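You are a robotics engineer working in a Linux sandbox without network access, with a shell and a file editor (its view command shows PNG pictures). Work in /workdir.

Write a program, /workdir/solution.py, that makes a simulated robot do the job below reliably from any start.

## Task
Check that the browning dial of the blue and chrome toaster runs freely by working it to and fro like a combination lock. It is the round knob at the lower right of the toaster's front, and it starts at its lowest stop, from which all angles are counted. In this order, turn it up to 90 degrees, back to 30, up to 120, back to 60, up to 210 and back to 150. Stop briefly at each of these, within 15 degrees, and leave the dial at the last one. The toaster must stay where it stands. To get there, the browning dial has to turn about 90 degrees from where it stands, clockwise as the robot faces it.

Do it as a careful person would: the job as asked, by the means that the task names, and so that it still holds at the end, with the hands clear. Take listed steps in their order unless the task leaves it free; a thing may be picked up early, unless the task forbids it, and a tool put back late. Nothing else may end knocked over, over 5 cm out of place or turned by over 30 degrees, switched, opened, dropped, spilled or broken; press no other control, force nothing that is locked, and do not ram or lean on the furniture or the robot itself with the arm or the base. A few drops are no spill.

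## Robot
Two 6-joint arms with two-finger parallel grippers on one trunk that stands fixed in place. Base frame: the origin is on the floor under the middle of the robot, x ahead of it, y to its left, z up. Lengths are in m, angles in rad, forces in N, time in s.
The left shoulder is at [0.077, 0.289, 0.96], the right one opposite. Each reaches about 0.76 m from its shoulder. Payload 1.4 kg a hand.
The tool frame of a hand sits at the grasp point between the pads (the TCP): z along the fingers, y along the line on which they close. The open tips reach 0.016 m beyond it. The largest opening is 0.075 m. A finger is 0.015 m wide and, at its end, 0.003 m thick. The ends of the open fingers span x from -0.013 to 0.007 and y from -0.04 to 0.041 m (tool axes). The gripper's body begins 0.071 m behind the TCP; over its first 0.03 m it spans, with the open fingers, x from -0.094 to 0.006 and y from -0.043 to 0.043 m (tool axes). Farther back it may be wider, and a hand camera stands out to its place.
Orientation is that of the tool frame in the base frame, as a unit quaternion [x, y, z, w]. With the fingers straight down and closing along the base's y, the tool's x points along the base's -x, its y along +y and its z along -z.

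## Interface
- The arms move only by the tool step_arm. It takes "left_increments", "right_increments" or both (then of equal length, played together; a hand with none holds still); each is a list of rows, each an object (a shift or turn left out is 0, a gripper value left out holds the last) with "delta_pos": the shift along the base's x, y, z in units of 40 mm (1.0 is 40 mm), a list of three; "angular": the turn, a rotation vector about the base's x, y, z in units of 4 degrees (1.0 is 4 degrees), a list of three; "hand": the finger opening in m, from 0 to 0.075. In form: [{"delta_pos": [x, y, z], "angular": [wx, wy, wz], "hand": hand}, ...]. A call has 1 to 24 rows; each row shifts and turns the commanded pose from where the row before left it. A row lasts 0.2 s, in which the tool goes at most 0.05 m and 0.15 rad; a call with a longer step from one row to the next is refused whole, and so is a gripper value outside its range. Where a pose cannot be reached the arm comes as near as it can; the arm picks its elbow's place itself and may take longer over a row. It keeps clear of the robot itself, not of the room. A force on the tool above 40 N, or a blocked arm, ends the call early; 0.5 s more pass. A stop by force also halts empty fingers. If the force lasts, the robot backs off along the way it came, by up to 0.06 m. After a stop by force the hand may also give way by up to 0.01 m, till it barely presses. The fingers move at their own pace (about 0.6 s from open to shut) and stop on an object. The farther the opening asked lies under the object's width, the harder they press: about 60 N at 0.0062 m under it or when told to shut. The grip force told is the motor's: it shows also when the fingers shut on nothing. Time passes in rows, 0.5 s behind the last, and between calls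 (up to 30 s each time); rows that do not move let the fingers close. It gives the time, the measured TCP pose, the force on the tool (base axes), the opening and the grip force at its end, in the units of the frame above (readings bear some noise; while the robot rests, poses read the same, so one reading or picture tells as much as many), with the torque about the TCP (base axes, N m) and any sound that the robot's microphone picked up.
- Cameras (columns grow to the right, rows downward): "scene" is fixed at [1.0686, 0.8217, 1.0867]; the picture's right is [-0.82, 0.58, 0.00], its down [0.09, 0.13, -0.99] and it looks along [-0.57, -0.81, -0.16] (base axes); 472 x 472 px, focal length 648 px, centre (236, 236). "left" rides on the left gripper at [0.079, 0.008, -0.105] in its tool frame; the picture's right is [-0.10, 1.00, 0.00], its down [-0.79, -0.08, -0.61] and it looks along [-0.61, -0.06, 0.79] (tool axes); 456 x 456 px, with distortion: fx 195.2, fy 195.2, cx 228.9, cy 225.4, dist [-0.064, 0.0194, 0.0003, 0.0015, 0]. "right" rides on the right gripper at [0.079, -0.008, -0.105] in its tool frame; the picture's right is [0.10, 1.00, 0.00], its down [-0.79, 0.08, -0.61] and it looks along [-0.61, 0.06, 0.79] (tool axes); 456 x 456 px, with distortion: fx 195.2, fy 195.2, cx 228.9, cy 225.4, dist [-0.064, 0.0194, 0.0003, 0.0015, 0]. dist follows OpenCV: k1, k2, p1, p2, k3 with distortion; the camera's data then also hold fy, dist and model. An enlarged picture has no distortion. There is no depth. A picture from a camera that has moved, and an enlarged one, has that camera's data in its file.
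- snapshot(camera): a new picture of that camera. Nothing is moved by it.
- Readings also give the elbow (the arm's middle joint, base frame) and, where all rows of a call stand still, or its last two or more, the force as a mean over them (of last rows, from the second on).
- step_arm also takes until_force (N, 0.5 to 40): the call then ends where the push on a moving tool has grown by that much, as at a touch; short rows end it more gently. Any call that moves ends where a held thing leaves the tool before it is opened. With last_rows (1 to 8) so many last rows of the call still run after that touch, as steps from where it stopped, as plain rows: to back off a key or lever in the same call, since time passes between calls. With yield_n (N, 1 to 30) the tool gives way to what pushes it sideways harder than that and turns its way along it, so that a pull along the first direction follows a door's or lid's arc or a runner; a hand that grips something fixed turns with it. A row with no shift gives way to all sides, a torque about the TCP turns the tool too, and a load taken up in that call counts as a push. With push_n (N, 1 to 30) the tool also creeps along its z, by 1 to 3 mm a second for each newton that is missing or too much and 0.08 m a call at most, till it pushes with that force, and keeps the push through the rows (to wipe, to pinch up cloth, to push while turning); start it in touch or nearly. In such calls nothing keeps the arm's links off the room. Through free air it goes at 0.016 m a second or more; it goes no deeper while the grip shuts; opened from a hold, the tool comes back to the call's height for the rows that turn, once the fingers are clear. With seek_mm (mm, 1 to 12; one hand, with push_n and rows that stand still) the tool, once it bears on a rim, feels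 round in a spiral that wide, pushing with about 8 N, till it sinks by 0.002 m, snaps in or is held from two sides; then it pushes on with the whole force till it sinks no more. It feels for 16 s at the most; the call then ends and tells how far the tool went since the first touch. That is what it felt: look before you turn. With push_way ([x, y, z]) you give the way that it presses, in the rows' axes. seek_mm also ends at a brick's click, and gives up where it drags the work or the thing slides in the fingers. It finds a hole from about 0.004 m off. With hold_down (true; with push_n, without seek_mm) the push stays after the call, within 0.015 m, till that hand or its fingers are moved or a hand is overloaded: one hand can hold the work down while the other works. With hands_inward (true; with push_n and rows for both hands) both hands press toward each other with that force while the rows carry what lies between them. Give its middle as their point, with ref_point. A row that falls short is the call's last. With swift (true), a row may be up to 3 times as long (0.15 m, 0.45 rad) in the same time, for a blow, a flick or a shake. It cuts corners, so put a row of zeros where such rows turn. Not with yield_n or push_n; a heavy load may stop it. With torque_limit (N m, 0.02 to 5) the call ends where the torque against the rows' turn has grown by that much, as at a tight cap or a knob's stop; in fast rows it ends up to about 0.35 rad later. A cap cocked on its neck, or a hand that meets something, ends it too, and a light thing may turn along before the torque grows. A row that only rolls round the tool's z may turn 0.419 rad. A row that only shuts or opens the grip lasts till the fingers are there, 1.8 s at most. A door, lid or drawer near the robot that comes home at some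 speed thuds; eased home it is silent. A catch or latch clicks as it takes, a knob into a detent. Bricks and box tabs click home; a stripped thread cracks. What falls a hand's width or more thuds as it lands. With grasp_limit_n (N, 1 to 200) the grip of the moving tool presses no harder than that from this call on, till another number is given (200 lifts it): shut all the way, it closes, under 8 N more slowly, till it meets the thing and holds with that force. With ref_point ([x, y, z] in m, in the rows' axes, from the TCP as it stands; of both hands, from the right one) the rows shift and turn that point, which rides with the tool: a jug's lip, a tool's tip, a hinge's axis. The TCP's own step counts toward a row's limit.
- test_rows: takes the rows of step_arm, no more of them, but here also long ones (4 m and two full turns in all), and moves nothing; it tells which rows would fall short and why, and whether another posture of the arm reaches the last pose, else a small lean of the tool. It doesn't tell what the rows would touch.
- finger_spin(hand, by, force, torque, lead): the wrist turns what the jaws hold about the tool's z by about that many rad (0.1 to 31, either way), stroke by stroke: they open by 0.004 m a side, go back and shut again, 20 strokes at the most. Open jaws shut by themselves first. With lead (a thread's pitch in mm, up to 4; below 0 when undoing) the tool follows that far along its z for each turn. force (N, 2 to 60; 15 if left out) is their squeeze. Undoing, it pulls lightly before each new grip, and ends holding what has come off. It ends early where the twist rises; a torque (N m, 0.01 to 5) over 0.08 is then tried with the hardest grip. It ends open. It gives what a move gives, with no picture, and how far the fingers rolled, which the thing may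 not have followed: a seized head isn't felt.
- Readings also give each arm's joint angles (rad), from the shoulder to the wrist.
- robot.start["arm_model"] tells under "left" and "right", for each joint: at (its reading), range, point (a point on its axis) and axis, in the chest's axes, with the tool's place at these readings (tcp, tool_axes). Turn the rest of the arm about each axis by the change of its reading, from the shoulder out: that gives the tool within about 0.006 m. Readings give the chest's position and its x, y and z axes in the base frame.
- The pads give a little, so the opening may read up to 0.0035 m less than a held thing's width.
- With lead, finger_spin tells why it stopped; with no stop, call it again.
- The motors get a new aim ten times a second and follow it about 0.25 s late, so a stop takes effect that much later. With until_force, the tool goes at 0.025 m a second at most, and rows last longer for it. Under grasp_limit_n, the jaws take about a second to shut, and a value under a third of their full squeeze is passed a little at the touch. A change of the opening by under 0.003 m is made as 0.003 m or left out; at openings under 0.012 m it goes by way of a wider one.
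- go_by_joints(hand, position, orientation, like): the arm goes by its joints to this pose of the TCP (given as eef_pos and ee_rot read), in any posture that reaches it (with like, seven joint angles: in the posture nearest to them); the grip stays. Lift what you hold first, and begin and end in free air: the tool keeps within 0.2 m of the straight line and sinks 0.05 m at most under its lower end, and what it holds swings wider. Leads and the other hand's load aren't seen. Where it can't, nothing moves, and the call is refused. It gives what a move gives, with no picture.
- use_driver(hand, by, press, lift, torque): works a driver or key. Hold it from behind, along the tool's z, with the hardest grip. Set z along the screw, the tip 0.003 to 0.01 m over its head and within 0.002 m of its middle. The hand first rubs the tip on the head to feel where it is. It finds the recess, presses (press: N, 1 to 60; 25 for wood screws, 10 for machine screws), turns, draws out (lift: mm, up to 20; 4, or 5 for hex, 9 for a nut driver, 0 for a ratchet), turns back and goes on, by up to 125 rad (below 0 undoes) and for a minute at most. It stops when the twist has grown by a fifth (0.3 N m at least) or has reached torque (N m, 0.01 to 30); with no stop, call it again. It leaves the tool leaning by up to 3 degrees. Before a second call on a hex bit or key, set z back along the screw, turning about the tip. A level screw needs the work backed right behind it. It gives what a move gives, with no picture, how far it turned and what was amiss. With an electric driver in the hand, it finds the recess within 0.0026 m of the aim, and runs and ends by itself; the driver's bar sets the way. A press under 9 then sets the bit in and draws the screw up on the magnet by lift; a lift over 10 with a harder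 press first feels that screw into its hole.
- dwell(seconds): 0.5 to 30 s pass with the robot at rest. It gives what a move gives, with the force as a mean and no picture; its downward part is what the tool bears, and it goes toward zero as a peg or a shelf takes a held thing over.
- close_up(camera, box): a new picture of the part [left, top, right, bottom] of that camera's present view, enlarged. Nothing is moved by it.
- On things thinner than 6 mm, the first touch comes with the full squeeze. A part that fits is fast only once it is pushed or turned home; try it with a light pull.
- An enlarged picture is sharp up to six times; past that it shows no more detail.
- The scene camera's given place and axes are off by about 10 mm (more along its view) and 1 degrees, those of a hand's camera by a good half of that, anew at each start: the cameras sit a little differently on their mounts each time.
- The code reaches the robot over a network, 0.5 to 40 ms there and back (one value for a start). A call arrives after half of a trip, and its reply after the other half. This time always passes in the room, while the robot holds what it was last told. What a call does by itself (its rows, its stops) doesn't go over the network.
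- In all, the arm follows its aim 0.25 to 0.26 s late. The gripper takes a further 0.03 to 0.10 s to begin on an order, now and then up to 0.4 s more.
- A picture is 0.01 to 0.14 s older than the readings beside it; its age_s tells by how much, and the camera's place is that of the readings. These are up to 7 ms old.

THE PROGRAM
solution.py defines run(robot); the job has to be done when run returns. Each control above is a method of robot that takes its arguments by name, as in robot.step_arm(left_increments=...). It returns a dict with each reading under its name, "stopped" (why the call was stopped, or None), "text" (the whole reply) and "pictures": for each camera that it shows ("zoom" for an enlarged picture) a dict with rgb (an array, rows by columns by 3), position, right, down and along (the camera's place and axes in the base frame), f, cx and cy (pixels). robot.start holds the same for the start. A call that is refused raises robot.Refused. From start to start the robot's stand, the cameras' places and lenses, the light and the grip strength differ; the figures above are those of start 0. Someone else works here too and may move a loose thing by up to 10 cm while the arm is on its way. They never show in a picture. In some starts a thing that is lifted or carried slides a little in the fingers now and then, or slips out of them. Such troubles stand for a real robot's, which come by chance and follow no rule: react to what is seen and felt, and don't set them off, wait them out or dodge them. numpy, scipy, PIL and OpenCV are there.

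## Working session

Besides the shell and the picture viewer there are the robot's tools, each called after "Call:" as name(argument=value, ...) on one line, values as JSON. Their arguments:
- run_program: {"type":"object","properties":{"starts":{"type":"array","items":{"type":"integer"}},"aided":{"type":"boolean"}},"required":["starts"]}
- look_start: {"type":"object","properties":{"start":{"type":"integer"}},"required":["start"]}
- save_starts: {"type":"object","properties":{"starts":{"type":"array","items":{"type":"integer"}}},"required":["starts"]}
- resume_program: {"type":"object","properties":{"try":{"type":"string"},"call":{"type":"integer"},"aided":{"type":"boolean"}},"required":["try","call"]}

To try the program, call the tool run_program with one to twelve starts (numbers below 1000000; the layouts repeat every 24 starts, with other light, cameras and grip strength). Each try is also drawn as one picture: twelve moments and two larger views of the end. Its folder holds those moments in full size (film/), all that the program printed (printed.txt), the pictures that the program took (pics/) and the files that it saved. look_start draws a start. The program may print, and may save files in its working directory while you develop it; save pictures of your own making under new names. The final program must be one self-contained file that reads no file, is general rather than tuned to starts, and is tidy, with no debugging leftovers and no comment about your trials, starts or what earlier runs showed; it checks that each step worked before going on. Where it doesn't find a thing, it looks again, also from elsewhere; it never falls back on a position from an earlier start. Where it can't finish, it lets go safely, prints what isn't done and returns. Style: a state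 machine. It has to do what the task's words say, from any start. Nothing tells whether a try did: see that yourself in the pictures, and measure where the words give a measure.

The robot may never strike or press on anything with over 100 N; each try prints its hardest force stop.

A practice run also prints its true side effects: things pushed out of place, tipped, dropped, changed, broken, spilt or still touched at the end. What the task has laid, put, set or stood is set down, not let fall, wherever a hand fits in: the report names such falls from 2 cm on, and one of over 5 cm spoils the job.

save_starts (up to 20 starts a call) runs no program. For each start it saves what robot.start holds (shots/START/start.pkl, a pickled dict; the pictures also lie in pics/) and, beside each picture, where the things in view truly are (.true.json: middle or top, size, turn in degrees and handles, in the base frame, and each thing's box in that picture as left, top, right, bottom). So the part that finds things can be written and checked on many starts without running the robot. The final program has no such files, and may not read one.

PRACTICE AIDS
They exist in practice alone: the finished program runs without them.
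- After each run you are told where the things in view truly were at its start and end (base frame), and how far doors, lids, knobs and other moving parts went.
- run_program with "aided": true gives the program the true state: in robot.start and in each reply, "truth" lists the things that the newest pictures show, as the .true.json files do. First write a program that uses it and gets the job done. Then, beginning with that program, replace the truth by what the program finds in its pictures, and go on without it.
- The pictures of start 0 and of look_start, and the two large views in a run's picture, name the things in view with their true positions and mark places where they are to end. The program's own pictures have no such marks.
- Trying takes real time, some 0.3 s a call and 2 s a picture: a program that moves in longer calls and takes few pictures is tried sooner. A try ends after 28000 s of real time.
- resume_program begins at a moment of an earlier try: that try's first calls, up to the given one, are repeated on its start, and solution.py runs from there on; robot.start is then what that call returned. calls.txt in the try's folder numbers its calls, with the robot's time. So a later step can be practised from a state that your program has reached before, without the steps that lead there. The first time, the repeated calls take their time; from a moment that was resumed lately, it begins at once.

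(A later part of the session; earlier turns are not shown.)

```bash
cd /workdir; ls; ls dev; wc -l dev/main.py dev/job.py dev/tail.py; cat dev/main.py
```

```text
dev
pics
runs
shots
solution.py
start0
a.png
a6.py
a7.py
b.png
ba.pkl
build.sh
c.png
crop.png
data.py
err.pkl
ev.py
ev2.py
exp1.py
fing.pkl
geo.py
job.py
job_v1.py
job_v2.py
job_v3.py
kin.py
lag.py
lib.py
main.py
main_v1.py
main_v2.py
main_v3.py
mot0.py
plot.py
poses.pkl
q.py
q2.py
q3.py
q4.py
q5.py
q6.py
q7.py
q8.py
s1.py
scenes0.png
scenes1.png
sheet.py
show.py
t1.py
t10.py
t11.py
t2.py
t3.py
t4.py
t5.py
t6.py
t7.py
t8.py
t9.py
tail.py
top.png
top11.png
top14.png
top16.png
top18.png
top2.png
top21.png
top22.png
views.py
vis.py
  482 dev/main.py
  238 dev/job.py
   40 dev/tail.py
  760 total
"""Works the toaster's browning dial to and fro with the left hand, like a combination lock.

The hand camera finds the toaster's front panel by its outline and steers the fingers onto the
knob. The dial is turned in short strokes, and its pointer is read after each of them.

Poses are 4 x 4 matrices, lengths are in m, and dial angles and rolls are in degrees, clockwise.
The panel's frame lies where the dial's axis meets the panel: x right, y up, z toward the robot.
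"""
import itertools

import cv2
import numpy as np
from numpy.linalg import inv, norm
from scipy.spatial.transform import Rotation

# The job
STOPS = (90, 30, 120, 60, 210, 150)
TOLERANCE = 15
SHORT_OF_STOP, PAST_STOP = 5, 10        # how far off a reading may be for a stop to count
PAUSE = 1.5                             # seconds at each stop
TOASTER_LEEWAY = 0.025

# The toaster, in the panel's frame
PANEL_MIDDLE = -0.038                   # x
TABLE_LEVEL = -0.049                    # y
KNOB_MIDDLE, KNOB_FACE = 0.0113, 0.0143  # z
KNOB_WIDTH = 0.0245
POINTER_AT_ZERO = -125                  # from straight up

# The hand, in the tool's frame
PAD = np.array([-0.001, 0.0, 0.0125])   # the point that is brought to the knob's middle
FINGERTIPS = np.array([0.0, 0.0, 0.016])
BODY = np.array([(x, y, z) for y in (-0.047, 0.047)
                 for x, z in ((0.006, -0.057), (0.006, -0.101), (-0.094, -0.101), (-0.094, -0.071))])
CAMERA_RADIUS = 0.022
FINGER_VIEW = [98, 60, 358, 320]        # parts of the hand camera's picture
PANEL_VIEW = [98, 15, 358, 275]

# Handling
JOINT_FRICTION = np.radians([0.15, 0.97, 0.42, 0.3, 0.24, 0.26])  # how far each joint trails its aim
WIDE_OPEN, OPEN = 0.075, 0.042
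GRIP_FORCE = 10
STROKE = 32                             # the longest turn in one grip
LEAST_EASE, AMPLE_EASE = 0.034, 0.058   # see Linkage.ease
CLOSE_BY, WELL_BACK = 0.015, 0.03       # stations of the pads before the knob

UP = np.array([0.0, 0.0, 1.0])
DARK, BLUE = 0, 1
ELBOW = 2


class Trouble(Exception):
    """A step did not work."""


# ---------------------------------------------------------------------------------- geometry

def unit(vectors):
    return vectors / norm(vectors, axis=-1, keepdims=True)


def pose(rotation=np.eye(3), shift=(0.0, 0.0, 0.0)):
    place = np.eye(4)
    place[:3, :3], place[:3, 3] = rotation, shift
    return place


def turn(axis, degrees):
    return pose(Rotation.from_euler(axis, degrees, degrees=True).as_matrix())


def slide(x, y, z):
    return pose(shift=(x, y, z))


def twist(six):
    return pose(Rotation.from_rotvec(six[3:]).as_matrix(), six[:3])


def carry(place, points):
    return np.asarray(points) @ place[:3, :3].T + place[:3, 3]


def gap(start, end):
    """The shift and the rotation vector that lead from one pose to another."""
    return np.r_[end[:3, 3] - start[:3, 3], Rotation.from_matrix(end[:3, :3] @ start[:3, :3].T).as_rotvec()]


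def upright(origin, normal):
    """A frame with its z along the normal and its y upward."""
    z = unit(np.asarray(normal, float))
    x = unit(np.cross(UP, z))
    return pose(np.c_[x, np.cross(z, x), z], origin)


def tool_pose(reply):
    return pose(Rotation.from_quat(reply["left_ee_rot"]).as_matrix(), reply["left_eef_pos"])


def camera_pose(picture):
    axes = Rotation.from_matrix(np.c_[picture["right"], picture["down"], picture["along"]])
    return pose(axes.as_matrix(), picture["position"])


# ------------------------------------------------------------------------------------ vision

class Edges:
    """Short pieces of an outline: middle, direction, the way to the marked side and its tint."""

    def __init__(self):
        self.points, self.along, self.inward = np.empty((3, 0, 3))
        self.tint = np.empty(0, int)

    def add(self, points, along, inward, tint):
        self.points = np.r_[self.points, points]
        self.along = np.r_[self.along, np.broadcast_to(along, points.shape)]
        self.inward = np.r_[self.inward, np.broadcast_to(inward, points.shape)]
        self.tint = np.r_[self.tint, np.full(len(points), tint)]

    def line(self, start, end, inward, count, tint=DARK):
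        points = np.linspace(start, end, count + 2)[1:-1]
        self.add(points, unit(np.subtract(end, start)), inward, tint)

    def ring(self, middle, radius, count):
        angles = np.linspace(0, 2 * np.pi, count, endpoint=False)
        outward = np.c_[np.cos(angles), np.sin(angles), np.zeros(count)]
        self.add(middle + radius * outward, np.cross(UP, outward), -outward, DARK)


def panel_edges():
    """The toaster's front: two blue trims, the lever's slot, the plinth and three buttons."""
    edges, mid = Edges(), PANEL_MIDDLE
    for side in (-1, 1):
        edges.line((mid + side * 0.0717, -0.032, 0), (mid + side * 0.0714, 0.093, 0), (side, 0, 0), 41, BLUE)
        edges.line((mid + side * 0.00344, 0.0135, 0), (mid + side * 0.00344, 0.067, 0), (-side, 0, 0), 17)
    edges.line((mid - 0.003, 0.0132, 0), (mid + 0.003, 0.0132, 0), (0, 1, 0), 3)
    edges.line((mid - 0.071, -0.0341, -0.0007), (mid + 0.071, -0.0341, -0.0007), (0, -1, 0), 46)
    for height in (-0.0195, 0.0045, 0.0285):
        edges.ring((-0.0739, height, 0.0002), 0.00723, 14)
    return edges


def finger_section(width, side, level):
    """Corners of a finger's cross-section (0 tip, 1 kink, 2 shoulder, 3 root): two inner, two outer."""
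    z, far, thick = ((0.016, -0.0065, 0.0029), (-0.0111, -0.0258, 0.0075),
                     (-0.04, -0.0465, 0.0195), (-0.071, -0.0686, 0.03))[level]
    return np.array([(x, side * (width / 2 + y), z) for y in (0, thick) for x in (0.006, far)])


def finger_edges(width):
    """The outline of both fingers as the hand camera sees it."""
    edges = Edges()
    for side in (-1, 1):
        tip, kink, shoulder = (finger_section(width, side, level) for level in range(3))
        edges.line(tip[0], tip[1], (0, side, 0), 6)
        edges.line(tip[1], (kink[1] + shoulder[1]) / 2, (0, side, 0), 16)
        edges.line(tip[2], kink[2], (0, -side, 0), 10)
        edges.line(kink[2], shoulder[2], (0, -side, 0), 12)
    return edges


PANEL = panel_edges()


class Picture:
    """An undistorted picture. Points and poses handed to it are in the camera's frame."""

    def __init__(self, data):
        self.focal, self.centre = data["f"], np.array([data["cx"], data["cy"]])
        rgb = cv2.GaussianBlur(np.asarray(data["rgb"], np.float32), (0, 0), 0.8)
        self.grey = rgb.mean(axis=2)
        self.light = self.grey + 0.15 * self.grey.mean() + 2
        self.layers = np.dstack([-self.grey, rgb[..., 2] - 0.7 * (rgb[..., 0] + rgb[..., 1]), self.light])
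        self.clear = np.ones(self.grey.shape, np.uint8)

    def project(self, points):
        return points[..., :2] / np.maximum(points[..., 2:], 1e-3) * self.focal + self.centre

    @staticmethod
    def sample(layer, pixels, outside=cv2.BORDER_REPLICATE):
        at = np.asarray(pixels, np.float32).reshape(len(pixels), -1, 2)
        values = cv2.remap(layer, at, None, cv2.INTER_LINEAR, borderMode=outside)
        return values.reshape(pixels.shape[:-1] + layer.shape[2:])

    def shows(self, pixels):
        return self.sample(self.clear, pixels, cv2.BORDER_CONSTANT) > 0

    def mask_hand(self, tool, width):
        """Leaves out what the gripper hides."""
        parts = [np.r_[finger_section(width, side, level), finger_section(width, side, level + 1)]
                 for side in (-1, 1) for level in range(3)]
        for part in parts + [BODY]:
            pixels = self.project(carry(tool, part)).astype(np.int32)
            cv2.fillConvexPoly(self.clear, cv2.convexHull(pixels), 0)
        self.clear = cv2.erode(self.clear, np.ones((7, 7), np.uint8))

    def trace(self, edges, place):
        """Where the edges lie in the picture: pixel, step along and normal toward the marked side."""
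        at = self.project(carry(place, edges.points))
        along, inward = (self.project(carry(place, edges.points + 0.001 * way)) - at
                         for way in (edges.along, edges.inward))
        normal = unit(along[:, ::-1] * [1, -1])
        return at, along, normal * np.sign(np.sum(normal * inward, axis=1, keepdims=True))

    def find_edges(self, edges, place, reach):
        """The best step in tint within reach (pixels) of each edge: pixel, normal, strength, visible."""
        at, along, normal = self.trace(edges, place)
        steps, rows = np.arange(-reach - 1, reach + 2), np.arange(len(at))
        grid = (at[:, None, None] + normal[:, None, None] * steps[:, None, None]
                + along[:, None, None] * np.linspace(-1, 1, 5)[:, None])
        values = self.sample(self.layers, grid).mean(axis=2)
        slope = np.gradient(values[rows, :, edges.tint], axis=1) / values[..., 2].mean(axis=1, keepdims=True)
        peak = 1 + np.argmax(slope[:, 1:-1] * np.exp(-0.5 * (steps[1:-1] / reach) ** 2), axis=1)
        before, top, after = (slope[rows, peak + k] for k in (-1, 0, 1))
        offset = steps[peak] + np.clip(0.5 * (after - before) / np.maximum(2 * top - before - after, 1e-6), -1, 1)
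        return at + normal * offset[:, None], normal, np.clip(top / 0.1, 0, 1), self.shows(at)


def fit_pose(pictures, edges, start, guess, shift_doubt, turn_doubt):
    """Lays the edges onto the pictures, from start and drawn toward guess.

    Gives the share of the edges that is found, and their pose.
    """
    prior = np.repeat([shift_doubt, turn_doubt], 3) ** -2.0
    change = gap(np.eye(4), inv(guess) @ start)
    for reach in (8, 5, 3, 3):
        found = [picture.find_edges(edges, guess @ twist(change), reach) for picture in pictures]
        pixels, normals, strength, visible = (np.concatenate(column) for column in zip(*found))

        def misses(six):
            points = carry(guess @ twist(six), edges.points)
            return np.sum((np.concatenate([p.project(points) for p in pictures]) - pixels) * normals, axis=1)

        for _ in range(5):
            miss = misses(change)
            jacobian = np.column_stack([(misses(change + step) - miss) / 1e-5 for step in 1e-5 * np.eye(6)])
            weighted = jacobian.T * visible * strength / (1 + (4 * miss / reach) ** 2) ** 2
            change = change - np.linalg.solve(weighted @ jacobian + np.diag(prior), weighted @ miss + prior * change)
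    support = np.sum(visible * strength * (np.abs(misses(change)) < 1.0)) / max(visible.sum(), 0.5 * len(visible))
    return support, guess @ twist(change)


def find_fingers(pictures, width, guess):
    """The tool's true pose before the camera, and how well the pictures bear it out."""
    edges, steps = finger_edges(width), np.arange(-0.02, 0.0201, 0.002)
    shifts = np.array(list(itertools.product(steps, repeat=3)))
    scores = np.zeros(len(shifts))
    for picture in pictures:
        normal = picture.trace(edges, guess)[2]
        pixels = picture.project(carry(guess, edges.points) + shifts[:, None])
        smooth = cv2.GaussianBlur(picture.light, (0, 0), 1.5)
        outside, inside = (picture.sample(smooth, pixels + step * normal) for step in (-3.5, 3.5))
        scores += np.tanh(3 * (outside - inside) / (outside + inside)).mean(axis=1)
    return fit_pose(pictures, edges, slide(*shifts[np.argmax(scores)]) @ guess, guess, 0.008, 0.008)


def match_panel(picture, plane, span, cell):
    """Slides the panel's outline over a plane, up to span each way. Gives the best few (score, pose)."""
    low = PANEL.points[:, :2].min(axis=0)
    cells = np.round((PANEL.points[:, :2] - low) / cell).astype(int)
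    votes = np.c_[PANEL.inward[:, :2] * (PANEL.tint == DARK)[:, None], PANEL.inward[:, 0] * (PANEL.tint == BLUE)]
    stencil = np.zeros((*(cells.max(axis=0) + 1)[::-1], 3), np.float32)
    np.add.at(stencil, (cells[:, 1], cells[:, 0]), votes / len(cells))

    margin = round(span / cell)
    left, bottom = low - margin * cell
    lens = np.array([[picture.focal, 0, picture.centre[0]], [0, picture.focal, picture.centre[1]], [0, 0, 1]])
    warp = lens @ plane[:3, [0, 1, 3]] @ np.array([[cell, 0, left], [0, cell, bottom], [0, 0, 1]])
    size = (stencil.shape[1] + 2 * margin, stencil.shape[0] + 2 * margin)
    flat = cv2.warpPerspective(np.dstack([picture.layers, picture.clear]), warp, size,
                               flags=cv2.INTER_LINEAR | cv2.WARP_INVERSE_MAP)
    dark, blue, light, clear = cv2.split(cv2.GaussianBlur(flat, (0, 0), 1.0))
    gain = (clear > 0.95) / (1.2 * light + 1e-3)
    slopes = [cv2.Sobel(layer, -1, dx, 1 - dx) * gain for layer, dx in ((dark, 1), (dark, 0), (blue, 1))]
    scores = cv2.matchTemplate(np.tanh(np.dstack(slopes)).astype(np.float32), stencil, cv2.TM_CCORR)
    rows, columns = np.nonzero(scores == cv2.dilate(scores, np.ones((5, 5), np.uint8)))
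    return [(scores[rows[k], columns[k]], plane @ slide((columns[k] - margin) * cell, (rows[k] - margin) * cell, 0))
            for k in np.argsort(-scores[rows, columns])[:3]]


def best_matches(picture, hits, count):
    """The poses of the best hits whose outlines differ in the picture."""
    places, outlines = [], []
    for _, place in sorted(hits, key=lambda hit: -hit[0]):
        outline = picture.project(carry(place, PANEL.points))
        if len(places) < count and all(norm(outline - other, axis=1).mean() > 5 for other in outlines):
            places.append(place)
            outlines.append(outline)
    return places


def find_panel_near(picture, guess, doubt):
    """The panel's pose within about doubt (m) of the guess, and how well the picture bears it out."""
    depths, turn_doubt = np.arange(-2, 3) * 0.04 * norm(guess[:3, 3]), 1.2 * doubt
    hits = []
    for depth, roll in itertools.product(depths, np.degrees([-turn_doubt, 0, turn_doubt])):
        hits += match_panel(picture, guess @ slide(0, 0, depth) @ turn("z", roll), doubt, 0.0015)
    fits = [fit_pose([picture], PANEL, start, guess, doubt / 2, turn_doubt)
            for start in best_matches(picture, hits, 6) + [guess]]
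    return max(fits, key=lambda fit: fit[0])


def find_panel_anywhere(picture, camera):
    """Looks for an upright panel that roughly faces the camera, whose pose in the room is given."""
    ray = camera[:3, :3] @ unit(np.r_[(np.array(picture.grey.shape) / 2 - picture.centre) / picture.focal, 1])
    hits = []
    for distance, yaw, roll in itertools.product(np.geomspace(0.28, 0.75, 15), range(-45, 46, 15), (-3, 3)):
        plane = upright(camera[:3, 3] + distance * ray, ray * [-1, -1, 0]) @ turn("y", yaw) @ turn("z", roll)
        hits += match_panel(picture, inv(camera) @ plane, 0.6 * distance, 0.0025)
    fits = [find_panel_near(picture, place, 0.05) for place in best_matches(picture, hits, 4)]
    return max(fits, key=lambda fit: fit[0])


def pointer_scores(picture, panel):
    """How well the dark bar on the knob's face fits each dial angle from 0 to 359."""
    bearing = np.radians(np.arange(360) + POINTER_AT_ZERO)
    outward = np.c_[np.sin(bearing), np.cos(bearing), np.zeros(360)][:, None, None]
    across = np.cross(UP, outward)
    points = (KNOB_FACE * UP + outward * np.linspace(0.0042, 0.0105, 10)[:, None, None]
              + across * np.arange(-7, 8)[:, None] * 0.0004)
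    strip = picture.sample(picture.light, picture.project(carry(panel, points)))
    scores = []
    for middle in range(5, 10):
        bar = strip[..., middle - 1:middle + 2].mean(axis=2)
        sides = np.minimum(strip[..., middle - 5], strip[..., middle + 5])
        scores.append(np.tanh(4 * (sides - bar) / (sides + bar)).mean(axis=1))
    return np.max(scores, axis=0)


def read_pointer(picture, panel):
    """The dial's angle (-55 to 305), or None where the pointer is not plainly seen."""
    scores = pointer_scores(picture, panel)
    best, offsets = np.argmax(scores), np.arange(-180, 180)
    around = scores[(best + offsets) % 360]
    if scores[best] < max(0.4, 2 * around[np.abs(offsets) > 25].max()):
        return None
    angle = best + np.average(offsets, weights=np.maximum(around - 0.8 * scores[best], 0))
    return (angle + 55) % 360 - 55


# --------------------------------------------------------------------------------------- arm

class Linkage:
    """The left arm's kinematics."""

    def __init__(self, start):
        model = start["arm_model"]["left"]
        chest = pose(np.transpose(start["chest axes"]), start["chest position"])
        self.driven = norm(model["axis"], axis=1) > 0.5
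        axes, points, self.home, self.limits = (np.array(model[key])[self.driven]
                                                for key in ("axis", "point", "at", "range"))
        self.axes, self.points = unit(axes @ chest[:3, :3].T), carry(chest, points)
        self.tool = chest @ pose(Rotation.from_matrix(np.transpose(model["tool_axes"])).as_matrix(), model["tcp"])

    def forward(self, joints):
        """The tool's pose and its Jacobian."""
        rotations = Rotation.from_rotvec(self.axes * (joints - self.home)[:, None]).as_matrix()
        place, axes, points = np.eye(4), [], []
        for rotation, axis, point in zip(rotations, self.axes, self.points):
            axes.append(place[:3, :3] @ axis)
            points.append(carry(place, point))
            place = place @ pose(rotation, point - rotation @ point)
        place = place @ self.tool
        return place, np.c_[np.cross(axes, place[:3, 3] - points), axes].T

    def inverse(self, target, joints, margin=0.0):
        """The joint angles near the given ones that reach the target, or None."""
        for _ in range(30):
            joints = np.clip(joints, self.limits[:, 0] + margin, self.limits[:, 1] - margin)
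            place, jacobian = self.forward(joints)
            miss = gap(place, target)
            if np.abs(miss).max() < 1e-5:
                return joints
            step = np.linalg.solve(jacobian.T @ jacobian + 1e-6 * np.eye(6), jacobian.T @ miss)
            joints = joints + step / max(1.0, np.abs(step).max() / 0.3)
        return None

    def ease(self, joints):
        """How freely the tool can move in its hardest direction. It falls to 0 at full stretch."""
        return np.linalg.svd(self.forward(joints)[1], compute_uv=False)[-1]


class Arm:
    """Moves the left arm. Each joint is aimed beyond its goal by what friction and sag hold it back."""

    def __init__(self, robot):
        self.robot, self.linkage = robot, Linkage(robot.start)
        self.note(robot.start)
        self.aim = self.place
        self.sag, self.way = np.zeros(6), np.zeros(6)

    def note(self, reply):
        self.place, self.width = tool_pose(reply), reply["left_width"]
        read = np.array(reply["left_joint angles"])[self.linkage.driven]
        steady = self.linkage.inverse(self.place, read)
        self.joints = read if steady is None else steady

    def send(self, rows, **options):
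        reply = self.robot.step_arm(left_increments=rows, **options)
        self.note(reply)
        if reply["stopped"]:
            self.aim, self.way = self.place, np.zeros(6)
            raise Trouble(f"the arm was stopped ({reply['stopped']})")

    def joint_path(self, target, speed, least_ease):
        """Joint angles along the straight way to a pose, one set a row.

        Near full stretch the hand strays from its readings, so the steps shorten and the way ends early.
        """
        step, path, share = gap(self.place, target), [self.joints], 0.0
        stride = speed / max(norm(step[:3]) / 0.02, norm(step[3:]) / 0.1, speed)
        while share < 1:
            ease = self.linkage.ease(path[-1])
            swing = np.linalg.solve(self.linkage.forward(path[-1])[1], step)
            share = min(1.0, share + min(stride, 10 * max(ease, LEAST_EASE) ** 2 / (abs(swing[ELBOW]) + 1e-9)))
            rotation = Rotation.from_rotvec(share * step[3:]).as_matrix() @ self.place[:3, :3]
            goal = self.linkage.inverse(pose(rotation, self.place[:3, 3] + share * step[:3]), path[-1], 0.03)
            if goal is None:
                raise Trouble("the way is out of the arm's reach")
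            if self.linkage.ease(goal) < min(ease, least_ease):
                break
            path.append(goal)
        return path

    def move(self, target, speed=1.0, free=True):
        """Goes straight to a pose. In free air it stops short of full stretch and learns how the joints sag."""
        path, passed, rows = self.joint_path(target, speed, LEAST_EASE if free else 0.0), self.joints, []
        for goal in path[1:]:
            moving = np.abs(goal - passed) > 0.001
            self.way = np.where(moving, np.sign(goal - passed), self.way)
            passed = np.where(moving, goal, passed)
            aim = self.linkage.forward(goal + self.sag + self.way * JOINT_FRICTION)[0]
            step, self.aim = gap(self.aim, aim), aim
            parts = int(max(norm(step[:3]) / 0.045, norm(step[3:]) / 0.14)) + 1
            rows += parts * [{"delta_pos": (step[:3] / parts / 0.04).tolist(),
                              "angular": (np.degrees(step[3:]) / parts / 4).tolist()}]
        for first in range(0, len(rows), 24):
            self.send(rows[first:first + 24])
        if free:
            self.sag += 0.3 * np.clip(path[-1] - self.joints, -0.02, 0.02)

    def set_fingers(self, width):
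        self.send([{"hand": width}], grasp_limit_n=GRIP_FORCE)

    def wait(self, seconds):
        self.note(self.robot.dwell(seconds=seconds))


class Hold:
    """A way to hold the knob: the hand's skew and tilt against the dial's axis, and its roll at mid-stroke.

    At roll 0 the camera hangs below the fingers; at 90 it is left of them, where it sees most of the panel.
    """

    def __init__(self, skew, tilt, middle):
        self.skew, self.tilt, self.middle = skew, tilt, middle
        self.attitude = turn("y", tilt) @ turn("x", skew) @ slide(*-PAD)

    def tool(self, roll, back=0.0):
        """The tool's pose in the panel's frame."""
        return slide(0, 0, KNOB_MIDDLE + back) @ turn("x", 180) @ turn("z", 90 + roll) @ self.attitude

    def merit(self, arm, panel, lens):
        """Counts for ease of reach and a little against slant. A hold that does not fit in has none."""
        eases = [AMPLE_EASE]
        for roll in (self.middle - STROKE / 2, self.middle, self.middle + STROKE / 2):
            tool = self.tool(roll)
            if min(carry(tool, lens)[1] - CAMERA_RADIUS, carry(tool, BODY)[:, 1].min()) < TABLE_LEVEL + 0.01:
                return 0.0
            joints = arm.linkage.inverse(panel @ tool, arm.joints, 0.1)
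            if joints is None:
                return 0.0
            eases.append(arm.linkage.ease(joints))
        return min(eases) - 4e-4 * self.skew + 1e-4 * self.tilt - 2e-5 * abs(self.middle - 75)


def plan_hold(arm, panel, lens):
    holds = itertools.starmap(Hold, itertools.product(range(8, 15, 2), range(-15, 11, 5), range(65, 95, 4)))
    best = max(holds, key=lambda hold: hold.merit(arm, panel, lens))
    if best.merit(arm, panel, lens) <= 0:
        raise Trouble("the knob is out of the hand's reach")
    return best
```

```bash
cd /workdir; cat dev/job.py; cat dev/tail.py; cat dev/build.sh
```

```text
# --------------------------------------------------------------------------------------- job

class Job:
    """The state machine. Each state is a method that returns the next state, or None at the end.

    search > calibrate > approach > read > decide
    decide > engage > grip > stroke > read       while the dial is short of its next stop
    decide > rest > decide                       at a stop
    decide > verify                              after the last stop
    Trouble in any state > recover > search, or give_up
    """

    def __init__(self, robot):
        self.robot, self.arm = robot, Arm(robot)
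        self.mount = inv(self.arm.place) @ camera_pose(robot.start["pictures"]["left"])
        self.panel = self.first_place = self.hold = None
        self.stops, self.angle, self.way = list(STOPS), 0.0, 1
        self.roll = self.amount = 0.0
        self.strokes_left, self.retries_left = 50, 5

    def run(self):
        state = self.search
        while state:
            try:
                state = state()
            except (Trouble, self.robot.Refused) as trouble:
                print(f"Trouble in {state.__name__}: {trouble}")
                state = self.give_up if state == self.recover else self.recover

    # Moving

    def hand(self):
        """The tool's pose in the panel's frame."""
        return inv(self.panel) @ self.arm.place

    def gaze(self, eye, target):
        """Brings the camera to eye, hanging below the hand, with the fingertips before the target."""
        lens = self.mount[:3, 3]
        ahead = unit(FINGERTIPS - lens)
        side = unit(np.cross(ahead, np.cross([0, -1, 0], ahead)))
        sight = pose(np.c_[side, np.cross(-ahead, side), -ahead], lens)
        self.arm.move(upright(eye, np.subtract(eye, target)) @ inv(sight))

    def hover(self, back, up=0.0, speed=1.0):
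        """Brings the pads this far before and above the knob."""
        self.arm.move(self.panel @ slide(0, up, 0) @ self.hold.tool(self.roll, back), speed)

    def advance(self, back, aside, along):
        """Goes forward along the dial's axis. Tells whether the pads are seen to arrive within these bounds."""
        self.hover(back, speed=0.2)
        miss = self.see_pads() - back * UP
        if norm(miss[:2]) < aside and miss[2] > along:
            self.arm.move(self.panel @ slide(0, 0, -miss[2]) @ self.hand(), speed=0.2)
            miss = self.see_pads() - back * UP
        return norm(miss[:2]) < aside and abs(miss[2]) < along

    def back_away(self):
        """Lets go, draws the fingers off the knob and lifts the hand."""
        if self.arm.width < OPEN - 0.003:
            self.arm.set_fingers(OPEN)
        if self.panel is not None and carry(self.hand(), PAD)[2] < 0.1:
            for up, back in ((0, 0.025), (0.08, 0.08)):
                self.arm.move(self.panel @ slide(0, up, back) @ self.hand(), speed=0.5)

    # Looking

    def camera(self):
        return self.arm.place @ self.mount

    def look(self, view):
        return Picture(self.robot.close_up(camera="left", box=view)["pictures"]["zoom"])

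    def locate(self, doubt=0.012):
        """Corrects the panel's pose, as the arm's readings see it from here, by a new picture, and gives that."""
        picture = self.look(PANEL_VIEW)
        picture.mask_hand(inv(self.mount), self.arm.width)
        support, place = find_panel_near(picture, inv(self.camera()) @ self.panel, doubt)
        if support < 0.65:
            raise Trouble("the toaster is not where it was seen")
        self.panel = self.camera() @ place
        return picture

    def survey(self):
        """Where the toaster stands, seen from well before it."""
        self.gaze(*carry(self.panel, [(-0.02, 0.16, 0.32), (-0.02, 0.12, 0)]))
        self.locate(doubt=0.06)
        return self.panel[:3, 3]

    def see_pads(self):
        """How far the pads are from the knob's middle, in the panel's axes."""
        self.locate()
        return carry(self.hand(), PAD) - KNOB_MIDDLE * UP

    def see_dial(self):
        picture = self.locate(doubt=0.02)
        return read_pointer(picture, inv(self.camera()) @ self.panel)

    # States

    def search(self):
        """Looks over the room ahead from two places, three ways from each."""
        self.arm.set_fingers(WIDE_OPEN)
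        shoulder = self.arm.linkage.points[1]
        for offset, bearing in itertools.product(((0.25, -0.14, 0.06), (0.33, -0.07, 0.1)), (-20, 15, -40)):
            eye = shoulder + offset
            try:
                self.gaze(eye, eye + carry(turn("z", bearing), (0.4, 0, -0.12)))
            except Trouble:
                continue
            support, place = find_panel_anywhere(self.look(FINGER_VIEW), self.camera())
            if support > 0.7:
                self.panel = self.camera() @ place
                return self.calibrate
        print("The toaster is nowhere to be seen.")
        return self.give_up

    def calibrate(self):
        """Finds how the camera sits on the hand, from the fingers' outline against the table."""
        pictures = []
        for left, out in ((0.22, 0.19), (0.25, 0.25), (0.13, 0.12), (0.2, 0.1)):
            try:
                self.gaze(*carry(self.panel, [(-0.02, 0.18, 0.34), (-left, TABLE_LEVEL, out)]))
            except Trouble:
                continue
            pictures.append(self.look(FINGER_VIEW))
            support, tool = find_fingers(pictures, self.arm.width, inv(self.mount))
            if support > 0.75:
                self.mount = inv(tool)
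                return self.approach
        raise Trouble("the fingers do not stand out in the picture")

    def approach(self):
        """Nears the knob in steps, with a look and a new choice of hold at each."""
        place = self.survey()
        if self.first_place is None:
            self.first_place = place
        self.arm.set_fingers(OPEN)
        for up, back in ((0.06, 0.11), (0.02, 0.05)):
            self.hold = plan_hold(self.arm, self.panel, self.mount[:3, 3])
            self.roll = self.hold.middle
            self.hover(back, up)
            self.locate(doubt=0.04)
        return self.read

    def read(self):
        """Reads the pointer. An unexpected angle has to be borne out by a look from elsewhere."""
        plausible = [self.angle]
        for up, back in ((0.0, WELL_BACK), (0.02, 0.05), (0.06, 0.11)):
            self.hover(back, up, speed=0.4)
            angle = self.see_dial()
            if angle is None:
                continue
            if any(abs(angle - other) < TOLERANCE for other in plausible):
                self.angle = angle
                return self.decide
            plausible.append(angle)
        raise Trouble("the dial's pointer cannot be made out")

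    def decide(self):
        """Splits the way to the next stop into equal strokes and plans the first of them."""
        if not self.stops:
            return self.verify
        to_go = self.stops[0] - self.angle
        if -PAST_STOP <= to_go * self.way <= SHORT_OF_STOP:
            return self.rest
        if self.strokes_left == 0:
            print("The dial does not follow the fingers.")
            return self.give_up
        strokes = max(1, np.ceil((abs(to_go) - SHORT_OF_STOP / 2) / STROKE))
        self.amount = np.clip(to_go / strokes, -STROKE, STROKE)
        self.roll = self.hold.middle - self.amount / 2
        return self.engage

    def engage(self):
        """Brings the fingers round the knob. Each attempt starts well back, so that no joint reverses near it."""
        for _ in range(4):
            self.hover(WELL_BACK, speed=0.6)
            if self.advance(CLOSE_BY, aside=0.006, along=0.004) and self.advance(0.0, aside=0.004, along=0.0025):
                return self.grip
        raise Trouble("the fingers do not line up with the knob")

    def grip(self):
        self.arm.set_fingers(0.0)
        if abs(self.arm.width - KNOB_WIDTH) > 0.004:
            raise Trouble(f"the fingers closed to {self.arm.width:.4f} m, which is not the knob")
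        return self.stroke

    def stroke(self):
        """Turns the hand about the dial's axis and lets go."""
        self.strokes_left -= 1
        self.arm.move(self.panel @ turn("z", -self.amount) @ self.hand(), speed=0.5, free=False)
        self.roll += self.amount
        self.angle += self.amount
        self.arm.set_fingers(OPEN)
        return self.read

    def rest(self):
        self.arm.wait(PAUSE)
        stop = self.stops.pop(0)
        print(f"Stop at {stop} degrees: the dial reads {self.angle:.0f}.")
        self.way = -self.way
        return self.decide

    def verify(self):
        """Takes the hand clear, and checks that the dial and the toaster have stayed."""
        self.back_away()
        angle = self.see_dial()
        if angle is not None and abs(angle - STOPS[-1]) > PAST_STOP:
            self.stops, self.way = [STOPS[-1]], np.sign(STOPS[-1] - angle)
            raise Trouble(f"the dial seems to have moved to {angle:.0f} degrees")
        shift = norm(self.survey() - self.first_place)
        if shift > TOASTER_LEEWAY:
            print(f"All stops are made, but the toaster seems to stand {shift:.3f} m from where it stood.")
        else:
            print(f"Done: the dial stands at {self.angle:.0f} degrees, and the toaster has stayed.")
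        return None

    def recover(self):
        if self.retries_left == 0:
            return self.give_up
        self.retries_left -= 1
        self.back_away()
        return self.search

    def give_up(self):
        try:
            self.back_away()
        except (Trouble, self.robot.Refused) as trouble:
            print(f"The hand could not draw back: {trouble}")
        missing = f"the stops at {self.stops} degrees" if self.stops else "the last check"
        print(f"Not done: {missing}. The dial stands at about {self.angle:.0f} degrees.")
        return None


def run(robot):
    Job(robot).run()


# ---- development logging
import pickle, builtins
LOG = []
def _wrap(cls, name, after):
    f = getattr(cls, name)
    def g(self, *a, **k):
        r = f(self, *a, **k); after(self, r, a, k); return r
    g.__name__ = name
    setattr(cls, name, g)
class Spy:
    def __init__(s, robot): s._r = robot; s.start = robot.start; s.Refused = robot.Refused; s.job = None
    def __getattr__(s, n):
        def call(**k):
            r = getattr(s._r, n)(**k)
            import inspect as I
            st = [f.function for f in I.stack(0)[1:8]]
            LOG.append(('call', n, st, k, {a: b for a, b in r.items() if not a.startswith(('right', 'chest'))}))
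            return r
        return call
def _state(s): return dict(panel=s.panel.copy(), place=s.arm.place.copy(), mount=s.mount.copy(), angle=s.angle, width=s.arm.width, sag=s.arm.sag.copy(), sweep=s.hold and (s.hold.attitude, (s.hold.middle-STROKE/2,s.hold.middle+STROKE/2)), roll=s.roll, stops=list(s.stops))
_wrap(Job, 'locate', lambda s, r, a, k: LOG.append(('locate', _state(s))))
_wrap(Job, 'see_dial', lambda s, r, a, k: LOG.append(('dial', r is not None, s.angle if r is None else r)))
_wrap(Arm, 'move', lambda s, r, a, k: LOG.append(('follow', a[0], s.place.copy(), s.sag.copy(), s.way.copy(), s.aim.copy())))
_wrap(Job, 'approach', lambda s, r, a, k: print('hold', s.hold.skew, s.hold.tilt, s.hold.middle, round(s.hold.merit(s.arm, s.panel, s.mount[:3, 3]), 4)))
_near = find_panel_near
def find_panel_near(*a):
    r = _near(*a); LOG.append(('support', r[0])); return r
_ff = find_fingers
def find_fingers(*a):
    r = _ff(*a); LOG.append(('fingers', r[0])); return r
def print(*a):
    LOG.append(('print', ' '.join(map(str, a))))
    if not str(a[0]).startswith('Stop at'): builtins.print(*a)
def run(robot):
    try:
        Job(Spy(robot)).run()
    finally:
        pickle.dump((LOG, {k: v for k, v in robot.start.items() if k != 'pictures'}), open('log.pkl', 'wb'))
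cd /workdir; if [ "$1" = clean ]; then cat dev/main.py dev/job.py > solution.py; else cat dev/main.py dev/job.py dev/tail.py > solution.py; fi; python -c "import solution"
```

```bash
cd /workdir; sed -i 's/min(stride, 10 \* max(ease, LEAST_EASE)/min(stride, 7 * max(ease, LEAST_EASE)/' dev/main.py; sh dev/build.sh; grep -n "7 \* max" solution.py; cat dev/show.py
```

```text
415:            share = min(1.0, share + min(stride, 7 * max(ease, LEAST_EASE) ** 2 / (abs(swing[ELBOW]) + 1e-9)))
import sys,pickle,importlib.util;import numpy as np
sys.path.insert(0,'/workdir/dev')
from main import *
np.set_printoptions(precision=1,suppress=True,linewidth=190,floatmode='fixed')
def load(run): return pickle.load(open(f'/workdir/runs/{run}/log.pkl','rb'))
STATES='read engage search inspect calibrate approach align grip decide stroke rest release verify recover give_up'.split()
def show(run,lo=0,hi=1e9,follow=True):
    LOG,start=load(run);n=0;tr='';sup=[];state='';F=''
    for e in LOG:
        if e[0]=='call':
            n+=1;state=next((f for f in e[2] if f in STATES),state);r=e[4]
            if 'left_ft_force' in r: F=f"F{np.array(r['left_ft_force'])} w{r['left_width']*1000:.1f}"
            if r.get('truth'):
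                d=[x for x in r['truth'] if 'dial' in x['name']]
                if d: tr=f"true {d[0]['now']} {np.array(d[0]['centre'])*1000}"
        if not lo<=n<=hi: continue
        if e[0]=='call' and e[1]=='step_arm' and 'hand' in e[3]['left_increments'][0]: print(n,state,'hand',e[3]['left_increments'][0]['hand'],F,r['left_grasp_force'])
        if e[0]=='support': sup.append(round(float(e[1]),2))
        if e[0]=='fingers': print(n,'fingers',round(e[1],2))
        if e[0]=='print': print(n,'>>>',e[1],sup);sup=[]
        if e[0]=='follow' and follow: print(n,'   ',state,'miss',(carry(e[2],PAD)-carry(e[1],PAD))*1000,'sag',np.degrees(e[3]),e[4].astype(int),F)
        if e[0]=='locate':
            s=e[1];H=inv(s['panel'])@s['place'];att=''
            if s['sweep']:
                att=Rotation.from_matrix(((turn('x',180)@turn('z',90+s['roll'])).T@H)[:3,:3]).as_euler('YXZ',degrees=True)[:2]
            print(n,state,'sup',sup,'pad',(carry(H,PAD)-KNOB_MIDDLE*UP)*1000,f"roll {s['roll'] or 0:.1f}",att,'panel',s['panel'][:3,3]*1000,tr);sup=[]
        if e[0]=='dial': print('        dial',e[1],f'{e[2]:.1f}')
    print([ (s[1]['sweep'][1][0],s[1]['sweep'][1][-1]) for s in LOG if s[0]=='locate' and s[1]['sweep']][-1])
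if __name__=='__main__': show(sys.argv[1],*map(int,sys.argv[2:]))
```

Call:
run_program(starts=[4,7,10,5,3,16], aided=true)

```text
start 4: the program ran to its end; ended at 566 s after 233 calls; force stops 0; side effects: none; picture: runs/014_start4/film.png
truly, at the start (base frame, m): browning dial middle [0.76, 0.026, 0.809], turned to 0.0 degrees (shut 0.0, open 250.0)
truly, at the end (base frame, m): browning dial middle [0.76, 0.026, 0.809], turned to 0.0 degrees (shut 0.0, open 250.0); frozen button middle [0.792, 0.093, 0.837], slid to -0.0 (shut 0.0, open 0.002); reheat button middle [0.792, 0.093, 0.813], slid to -0.0 (shut 0.0, open 0.002); cancel button middle [0.792, 0.093, 0.789], slid to -0.0 (shut 0.0, open 0.002); toaster lever middle [0.883, 0.022, 0.865], slid to -0.0 (shut 0.0, open 0.06); toaster middle [0.905, 0.014, 0.841], turned -110.0 degrees; topped cracker middle [0.7, 0.44, 0.762], turned -123.0 degrees; pepper shaker cap middle [1.014, 0.262, 0.864], turned -135.0 degrees; peanut butter dollop middle [0.646, 0.477, 0.768]; topped cracker middle [0.645, 0.477, 0.762], turned -147.0 degrees
truly, parts that move: browning dial turns from 0 (shut) to 250 (open) degrees: 0 at the start, 0 to 0 on the way, 0 at the end; frozen button slides from 0 (shut) to 2 (open) mm: -0 at the start, -0 to -0 on the way, -0 at the end; reheat button slides from 0 (shut) to 2 (open) mm: -0 at the start, -0 to -0 on the way, -0 at the end; cancel button slides from 0 (shut) to 2 (open) mm: -0 at the start, -0 to -0 on the way, -0 at the end; toaster lever slides from 0 (shut) to 60 (open) mm: -0 at the start, -0 to -0 on the way, -0 at the end
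hold 12 -10 81 0.033
Trouble in engage: the fingers do not line up with the knob
hold 12 -10 81 0.0331
Trouble in engage: the fingers do not line up with the knob
hold 12 -10 81 0.0319
Trouble in engage: the fingers do not line up with the knob
hold 12 -10 81 0.0318
Trouble in engage: the fingers do not line up with the knob
hold 12 -10 81 0.0321
Trouble in engage: the fingers do not line up with the knob
hold 12 -10 81 0.0316
Trouble in engage: the fingers do not line up with the knob
Not done: the stops at [90, 30, 120, 60, 210, 150] degrees. The dial stands at about 2 degrees.

start 7: the program ran to its end; ended at 421 s after 247 calls; force stops 0; side effects: none; picture: runs/014_start7/film.png
truly, at the start (base frame, m): browning dial middle [0.76, 0.026, 0.809], turned to 0.0 degrees (shut 0.0, open 250.0)
truly, at the end (base frame, m): browning dial middle [0.76, 0.026, 0.809], turned to 157.2 degrees (shut 0.0, open 250.0); frozen button middle [0.793, 0.093, 0.837], slid to -0.0 (shut 0.0, open 0.002); reheat button middle [0.793, 0.093, 0.813], slid to -0.0 (shut 0.0, open 0.002); cancel button middle [0.793, 0.093, 0.789], slid to -0.0 (shut 0.0, open 0.002); toaster lever middle [0.883, 0.022, 0.865], slid to -0.0 (shut 0.0, open 0.06); toaster middle [0.905, 0.014, 0.841], turned -110.0 degrees; peanut butter dollop middle [0.7, 0.439, 0.769]; topped cracker middle [0.7, 0.44, 0.762], turned -123.0 degrees; peanut butter dollop middle [0.646, 0.477, 0.768]; topped cracker middle [0.645, 0.477, 0.762], turned -147.0 degrees
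truly, parts that move: browning dial turns from 0 (shut) to 250 (open) degrees: 0 at the start, 0 to 212.8 on the way, 157.2 at the end; frozen button slides from 0 (shut) to 2 (open) mm: -0 at the start, -0 to -0 on the way, -0 at the end; reheat button slides from 0 (shut) to 2 (open) mm: -0 at the start, -0 to -0 on the way, -0 at the end; cancel button slides from 0 (shut) to 2 (open) mm: -0 at the start, -0 to -0 on the way, -0 at the end; toaster lever slides from 0 (shut) to 60 (open) mm: -0 at the start, -0 to -0 on the way, -0 at the end
hold 14 -15 81 0.0423
Done: the dial stands at 155 degrees, and the toaster has stayed.

start 10: the program ran to its end; ended at 317 s after 197 calls; force stops 0; side effects: none; picture: runs/014_start10/film.png
truly, at the start (base frame, m): browning dial middle [0.76, 0.026, 0.809], turned to 0.0 degrees (shut 0.0, open 250.0)
truly, at the end (base frame, m): browning dial middle [0.76, 0.026, 0.809], turned to 150.9 degrees (shut 0.0, open 250.0); frozen button middle [0.792, 0.093, 0.837], slid to -0.0 (shut 0.0, open 0.002); reheat button middle [0.792, 0.093, 0.813], slid to -0.0 (shut 0.0, open 0.002); cancel button middle [0.792, 0.093, 0.789], slid to -0.0 (shut 0.0, open 0.002); toaster lever middle [0.883, 0.022, 0.865], slid to -0.0 (shut 0.0, open 0.06); toaster middle [0.905, 0.014, 0.841], turned -110.0 degrees; peanut butter dollop middle [0.7, 0.439, 0.769]; topped cracker middle [0.7, 0.44, 0.762], turned -123.0 degrees; peanut butter dollop middle [0.646, 0.477, 0.768]; topped cracker middle [0.645, 0.477, 0.762], turned -147.0 degrees
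truly, parts that move: browning dial turns from 0 (shut) to 250 (open) degrees: 0 at the start, 0 to 209.7 on the way, 150.9 at the end; frozen button slides from 0 (shut) to 2 (open) mm: -0 at the start, -0 to -0 on the way, -0 at the end; reheat button slides from 0 (shut) to 2 (open) mm: -0 at the start, -0 to -0 on the way, -0 at the end; cancel button slides from 0 (shut) to 2 (open) mm: -0 at the start, -0 to -0 on the way, -0 at the end; toaster lever slides from 0 (shut) to 60 (open) mm: -0 at the start, -0 to -0 on the way, -0 at the end
hold 12 -10 81 0.0521
Done: the dial stands at 149 degrees, and the toaster has stayed.

start 5: the program ran to its end; ended at 344 s after 211 calls; force stops 0; side effects: none; picture: runs/014_start5/film.png
truly, at the start (base frame, m): browning dial middle [0.725, -0.009, 0.809], turned to 0.0 degrees (shut 0.0, open 250.0)
truly, at the end (base frame, m): browning dial middle [0.725, -0.009, 0.809], turned to 153.9 degrees (shut 0.0, open 250.0); frozen button middle [0.757, 0.058, 0.837], slid to -0.0 (shut 0.0, open 0.002); reheat button middle [0.757, 0.058, 0.813], slid to -0.0 (shut 0.0, open 0.002); cancel button middle [0.757, 0.058, 0.789], slid to -0.0 (shut 0.0, open 0.002); toaster lever middle [0.848, -0.013, 0.865], slid to -0.0 (shut 0.0, open 0.06); toaster middle [0.87, -0.021, 0.841], turned -110.0 degrees; peanut butter dollop middle [0.664, 0.404, 0.769]; topped cracker middle [0.665, 0.405, 0.762], turned -123.0 degrees; peanut butter dollop middle [0.611, 0.441, 0.768]; topped cracker middle [0.61, 0.441, 0.762], turned -147.0 degrees
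truly, parts that move: browning dial turns from 0 (shut) to 250 (open) degrees: 0 at the start, 0 to 211 on the way, 153.9 at the end; toaster lever slides from 0 (shut) to 60 (open) mm: -0 at the start, -0 to -0 on the way, -0 at the end; frozen button slides from 0 (shut) to 2 (open) mm: -0 at the start, -0 to -0 on the way, -0 at the end; reheat button slides from 0 (shut) to 2 (open) mm: -0 at the start, -0 to -0 on the way, -0 at the end; cancel button slides from 0 (shut) to 2 (open) mm: -0 at the start, -0 to -0 on the way, -0 at the end
hold 10 5 73 0.0535
Done: the dial stands at 153 degrees, and the toaster has stayed.

start 3: the program ran to its end; ended at 316 s after 197 calls; force stops 0; side effects: none; picture: runs/014_start3/film.png
truly, at the start (base frame, m): browning dial middle [0.69, -0.044, 0.809], turned to 0.0 degrees (shut 0.0, open 250.0); frozen button middle [0.722, 0.023, 0.837], slid to -0.0 (shut 0.0, open 0.002)
truly, at the end (base frame, m): browning dial middle [0.69, -0.044, 0.809], turned to 152.8 degrees (shut 0.0, open 250.0); frozen button middle [0.722, 0.023, 0.837], slid to -0.0 (shut 0.0, open 0.002); reheat button middle [0.722, 0.023, 0.813], slid to -0.0 (shut 0.0, open 0.002); cancel button middle [0.722, 0.023, 0.789], slid to -0.0 (shut 0.0, open 0.002); toaster lever middle [0.812, -0.049, 0.865], slid to -0.0 (shut 0.0, open 0.06); toaster middle [0.834, -0.057, 0.841], turned -110.0 degrees; peanut butter dollop middle [0.629, 0.369, 0.769]; topped cracker middle [0.63, 0.369, 0.762], turned -123.0 degrees; peanut butter dollop middle [0.576, 0.406, 0.768]; topped cracker middle [0.575, 0.406, 0.762], turned -147.0 degrees
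truly, parts that move: browning dial turns from 0 (shut) to 250 (open) degrees: 0 at the start, 0 to 211.6 on the way, 152.8 at the end; frozen button slides from 0 (shut) to 2 (open) mm: -0 at the start, -0 to -0 on the way, -0 at the end; reheat button slides from 0 (shut) to 2 (open) mm: -0 at the start, -0 to -0 on the way, -0 at the end; cancel button slides from 0 (shut) to 2 (open) mm: -0 at the start, -0 to -0 on the way, -0 at the end; toaster lever slides from 0 (shut) to 60 (open) mm: -0 at the start, -0 to -0 on the way, -0 at the end; grind button slides from 0 (shut) to 2 (open) mm: -0 at the start, -0 to -0 on the way, -0 at the end
hold 8 10 73 0.0558
Done: the dial stands at 154 degrees, and the toaster has stayed.

start 16: the program ran to its end; ended at 327 s after 217 calls; force stops 0; side effects: none; picture: runs/014_start16/film.png
truly, at the start (base frame, m): browning dial middle [0.725, -0.009, 0.809], turned to 0.0 degrees (shut 0.0, open 250.0)
truly, at the end (base frame, m): browning dial middle [0.725, -0.009, 0.809], turned to 152.6 degrees (shut 0.0, open 250.0); frozen button middle [0.757, 0.058, 0.837], slid to -0.0 (shut 0.0, open 0.002); reheat button middle [0.757, 0.058, 0.813], slid to -0.0 (shut 0.0, open 0.002); cancel button middle [0.757, 0.058, 0.789], slid to -0.0 (shut 0.0, open 0.002); toaster lever middle [0.848, -0.013, 0.865], slid to -0.0 (shut 0.0, open 0.06); toaster middle [0.87, -0.021, 0.841], turned -110.0 degrees; peanut butter dollop middle [0.664, 0.404, 0.769]; topped cracker middle [0.665, 0.405, 0.762], turned -123.0 degrees; peanut butter dollop middle [0.611, 0.441, 0.768]; topped cracker middle [0.61, 0.441, 0.762], turned -147.0 degrees
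truly, parts that move: browning dial turns from 0 (shut) to 250 (open) degrees: 0 at the start, 0 to 211.2 on the way, 152.6 at the end; frozen button slides from 0 (shut) to 2 (open) mm: -0 at the start, -0 to -0 on the way, -0 at the end; reheat button slides from 0 (shut) to 2 (open) mm: -0 at the start, -0 to -0 on the way, -0 at the end; cancel button slides from 0 (shut) to 2 (open) mm: -0 at the start, -0 to -0 on the way, -0 at the end; toaster lever slides from 0 (shut) to 60 (open) mm: -0 at the start, -0 to -0 on the way, -0 at the end; grind button slides from 0 (shut) to 2 (open) mm: -0 at the start, -0 to -0 on the way, -0 at the end
hold 8 10 73 0.0558
Done: the dial stands at 151 degrees, and the toaster has stayed.
```

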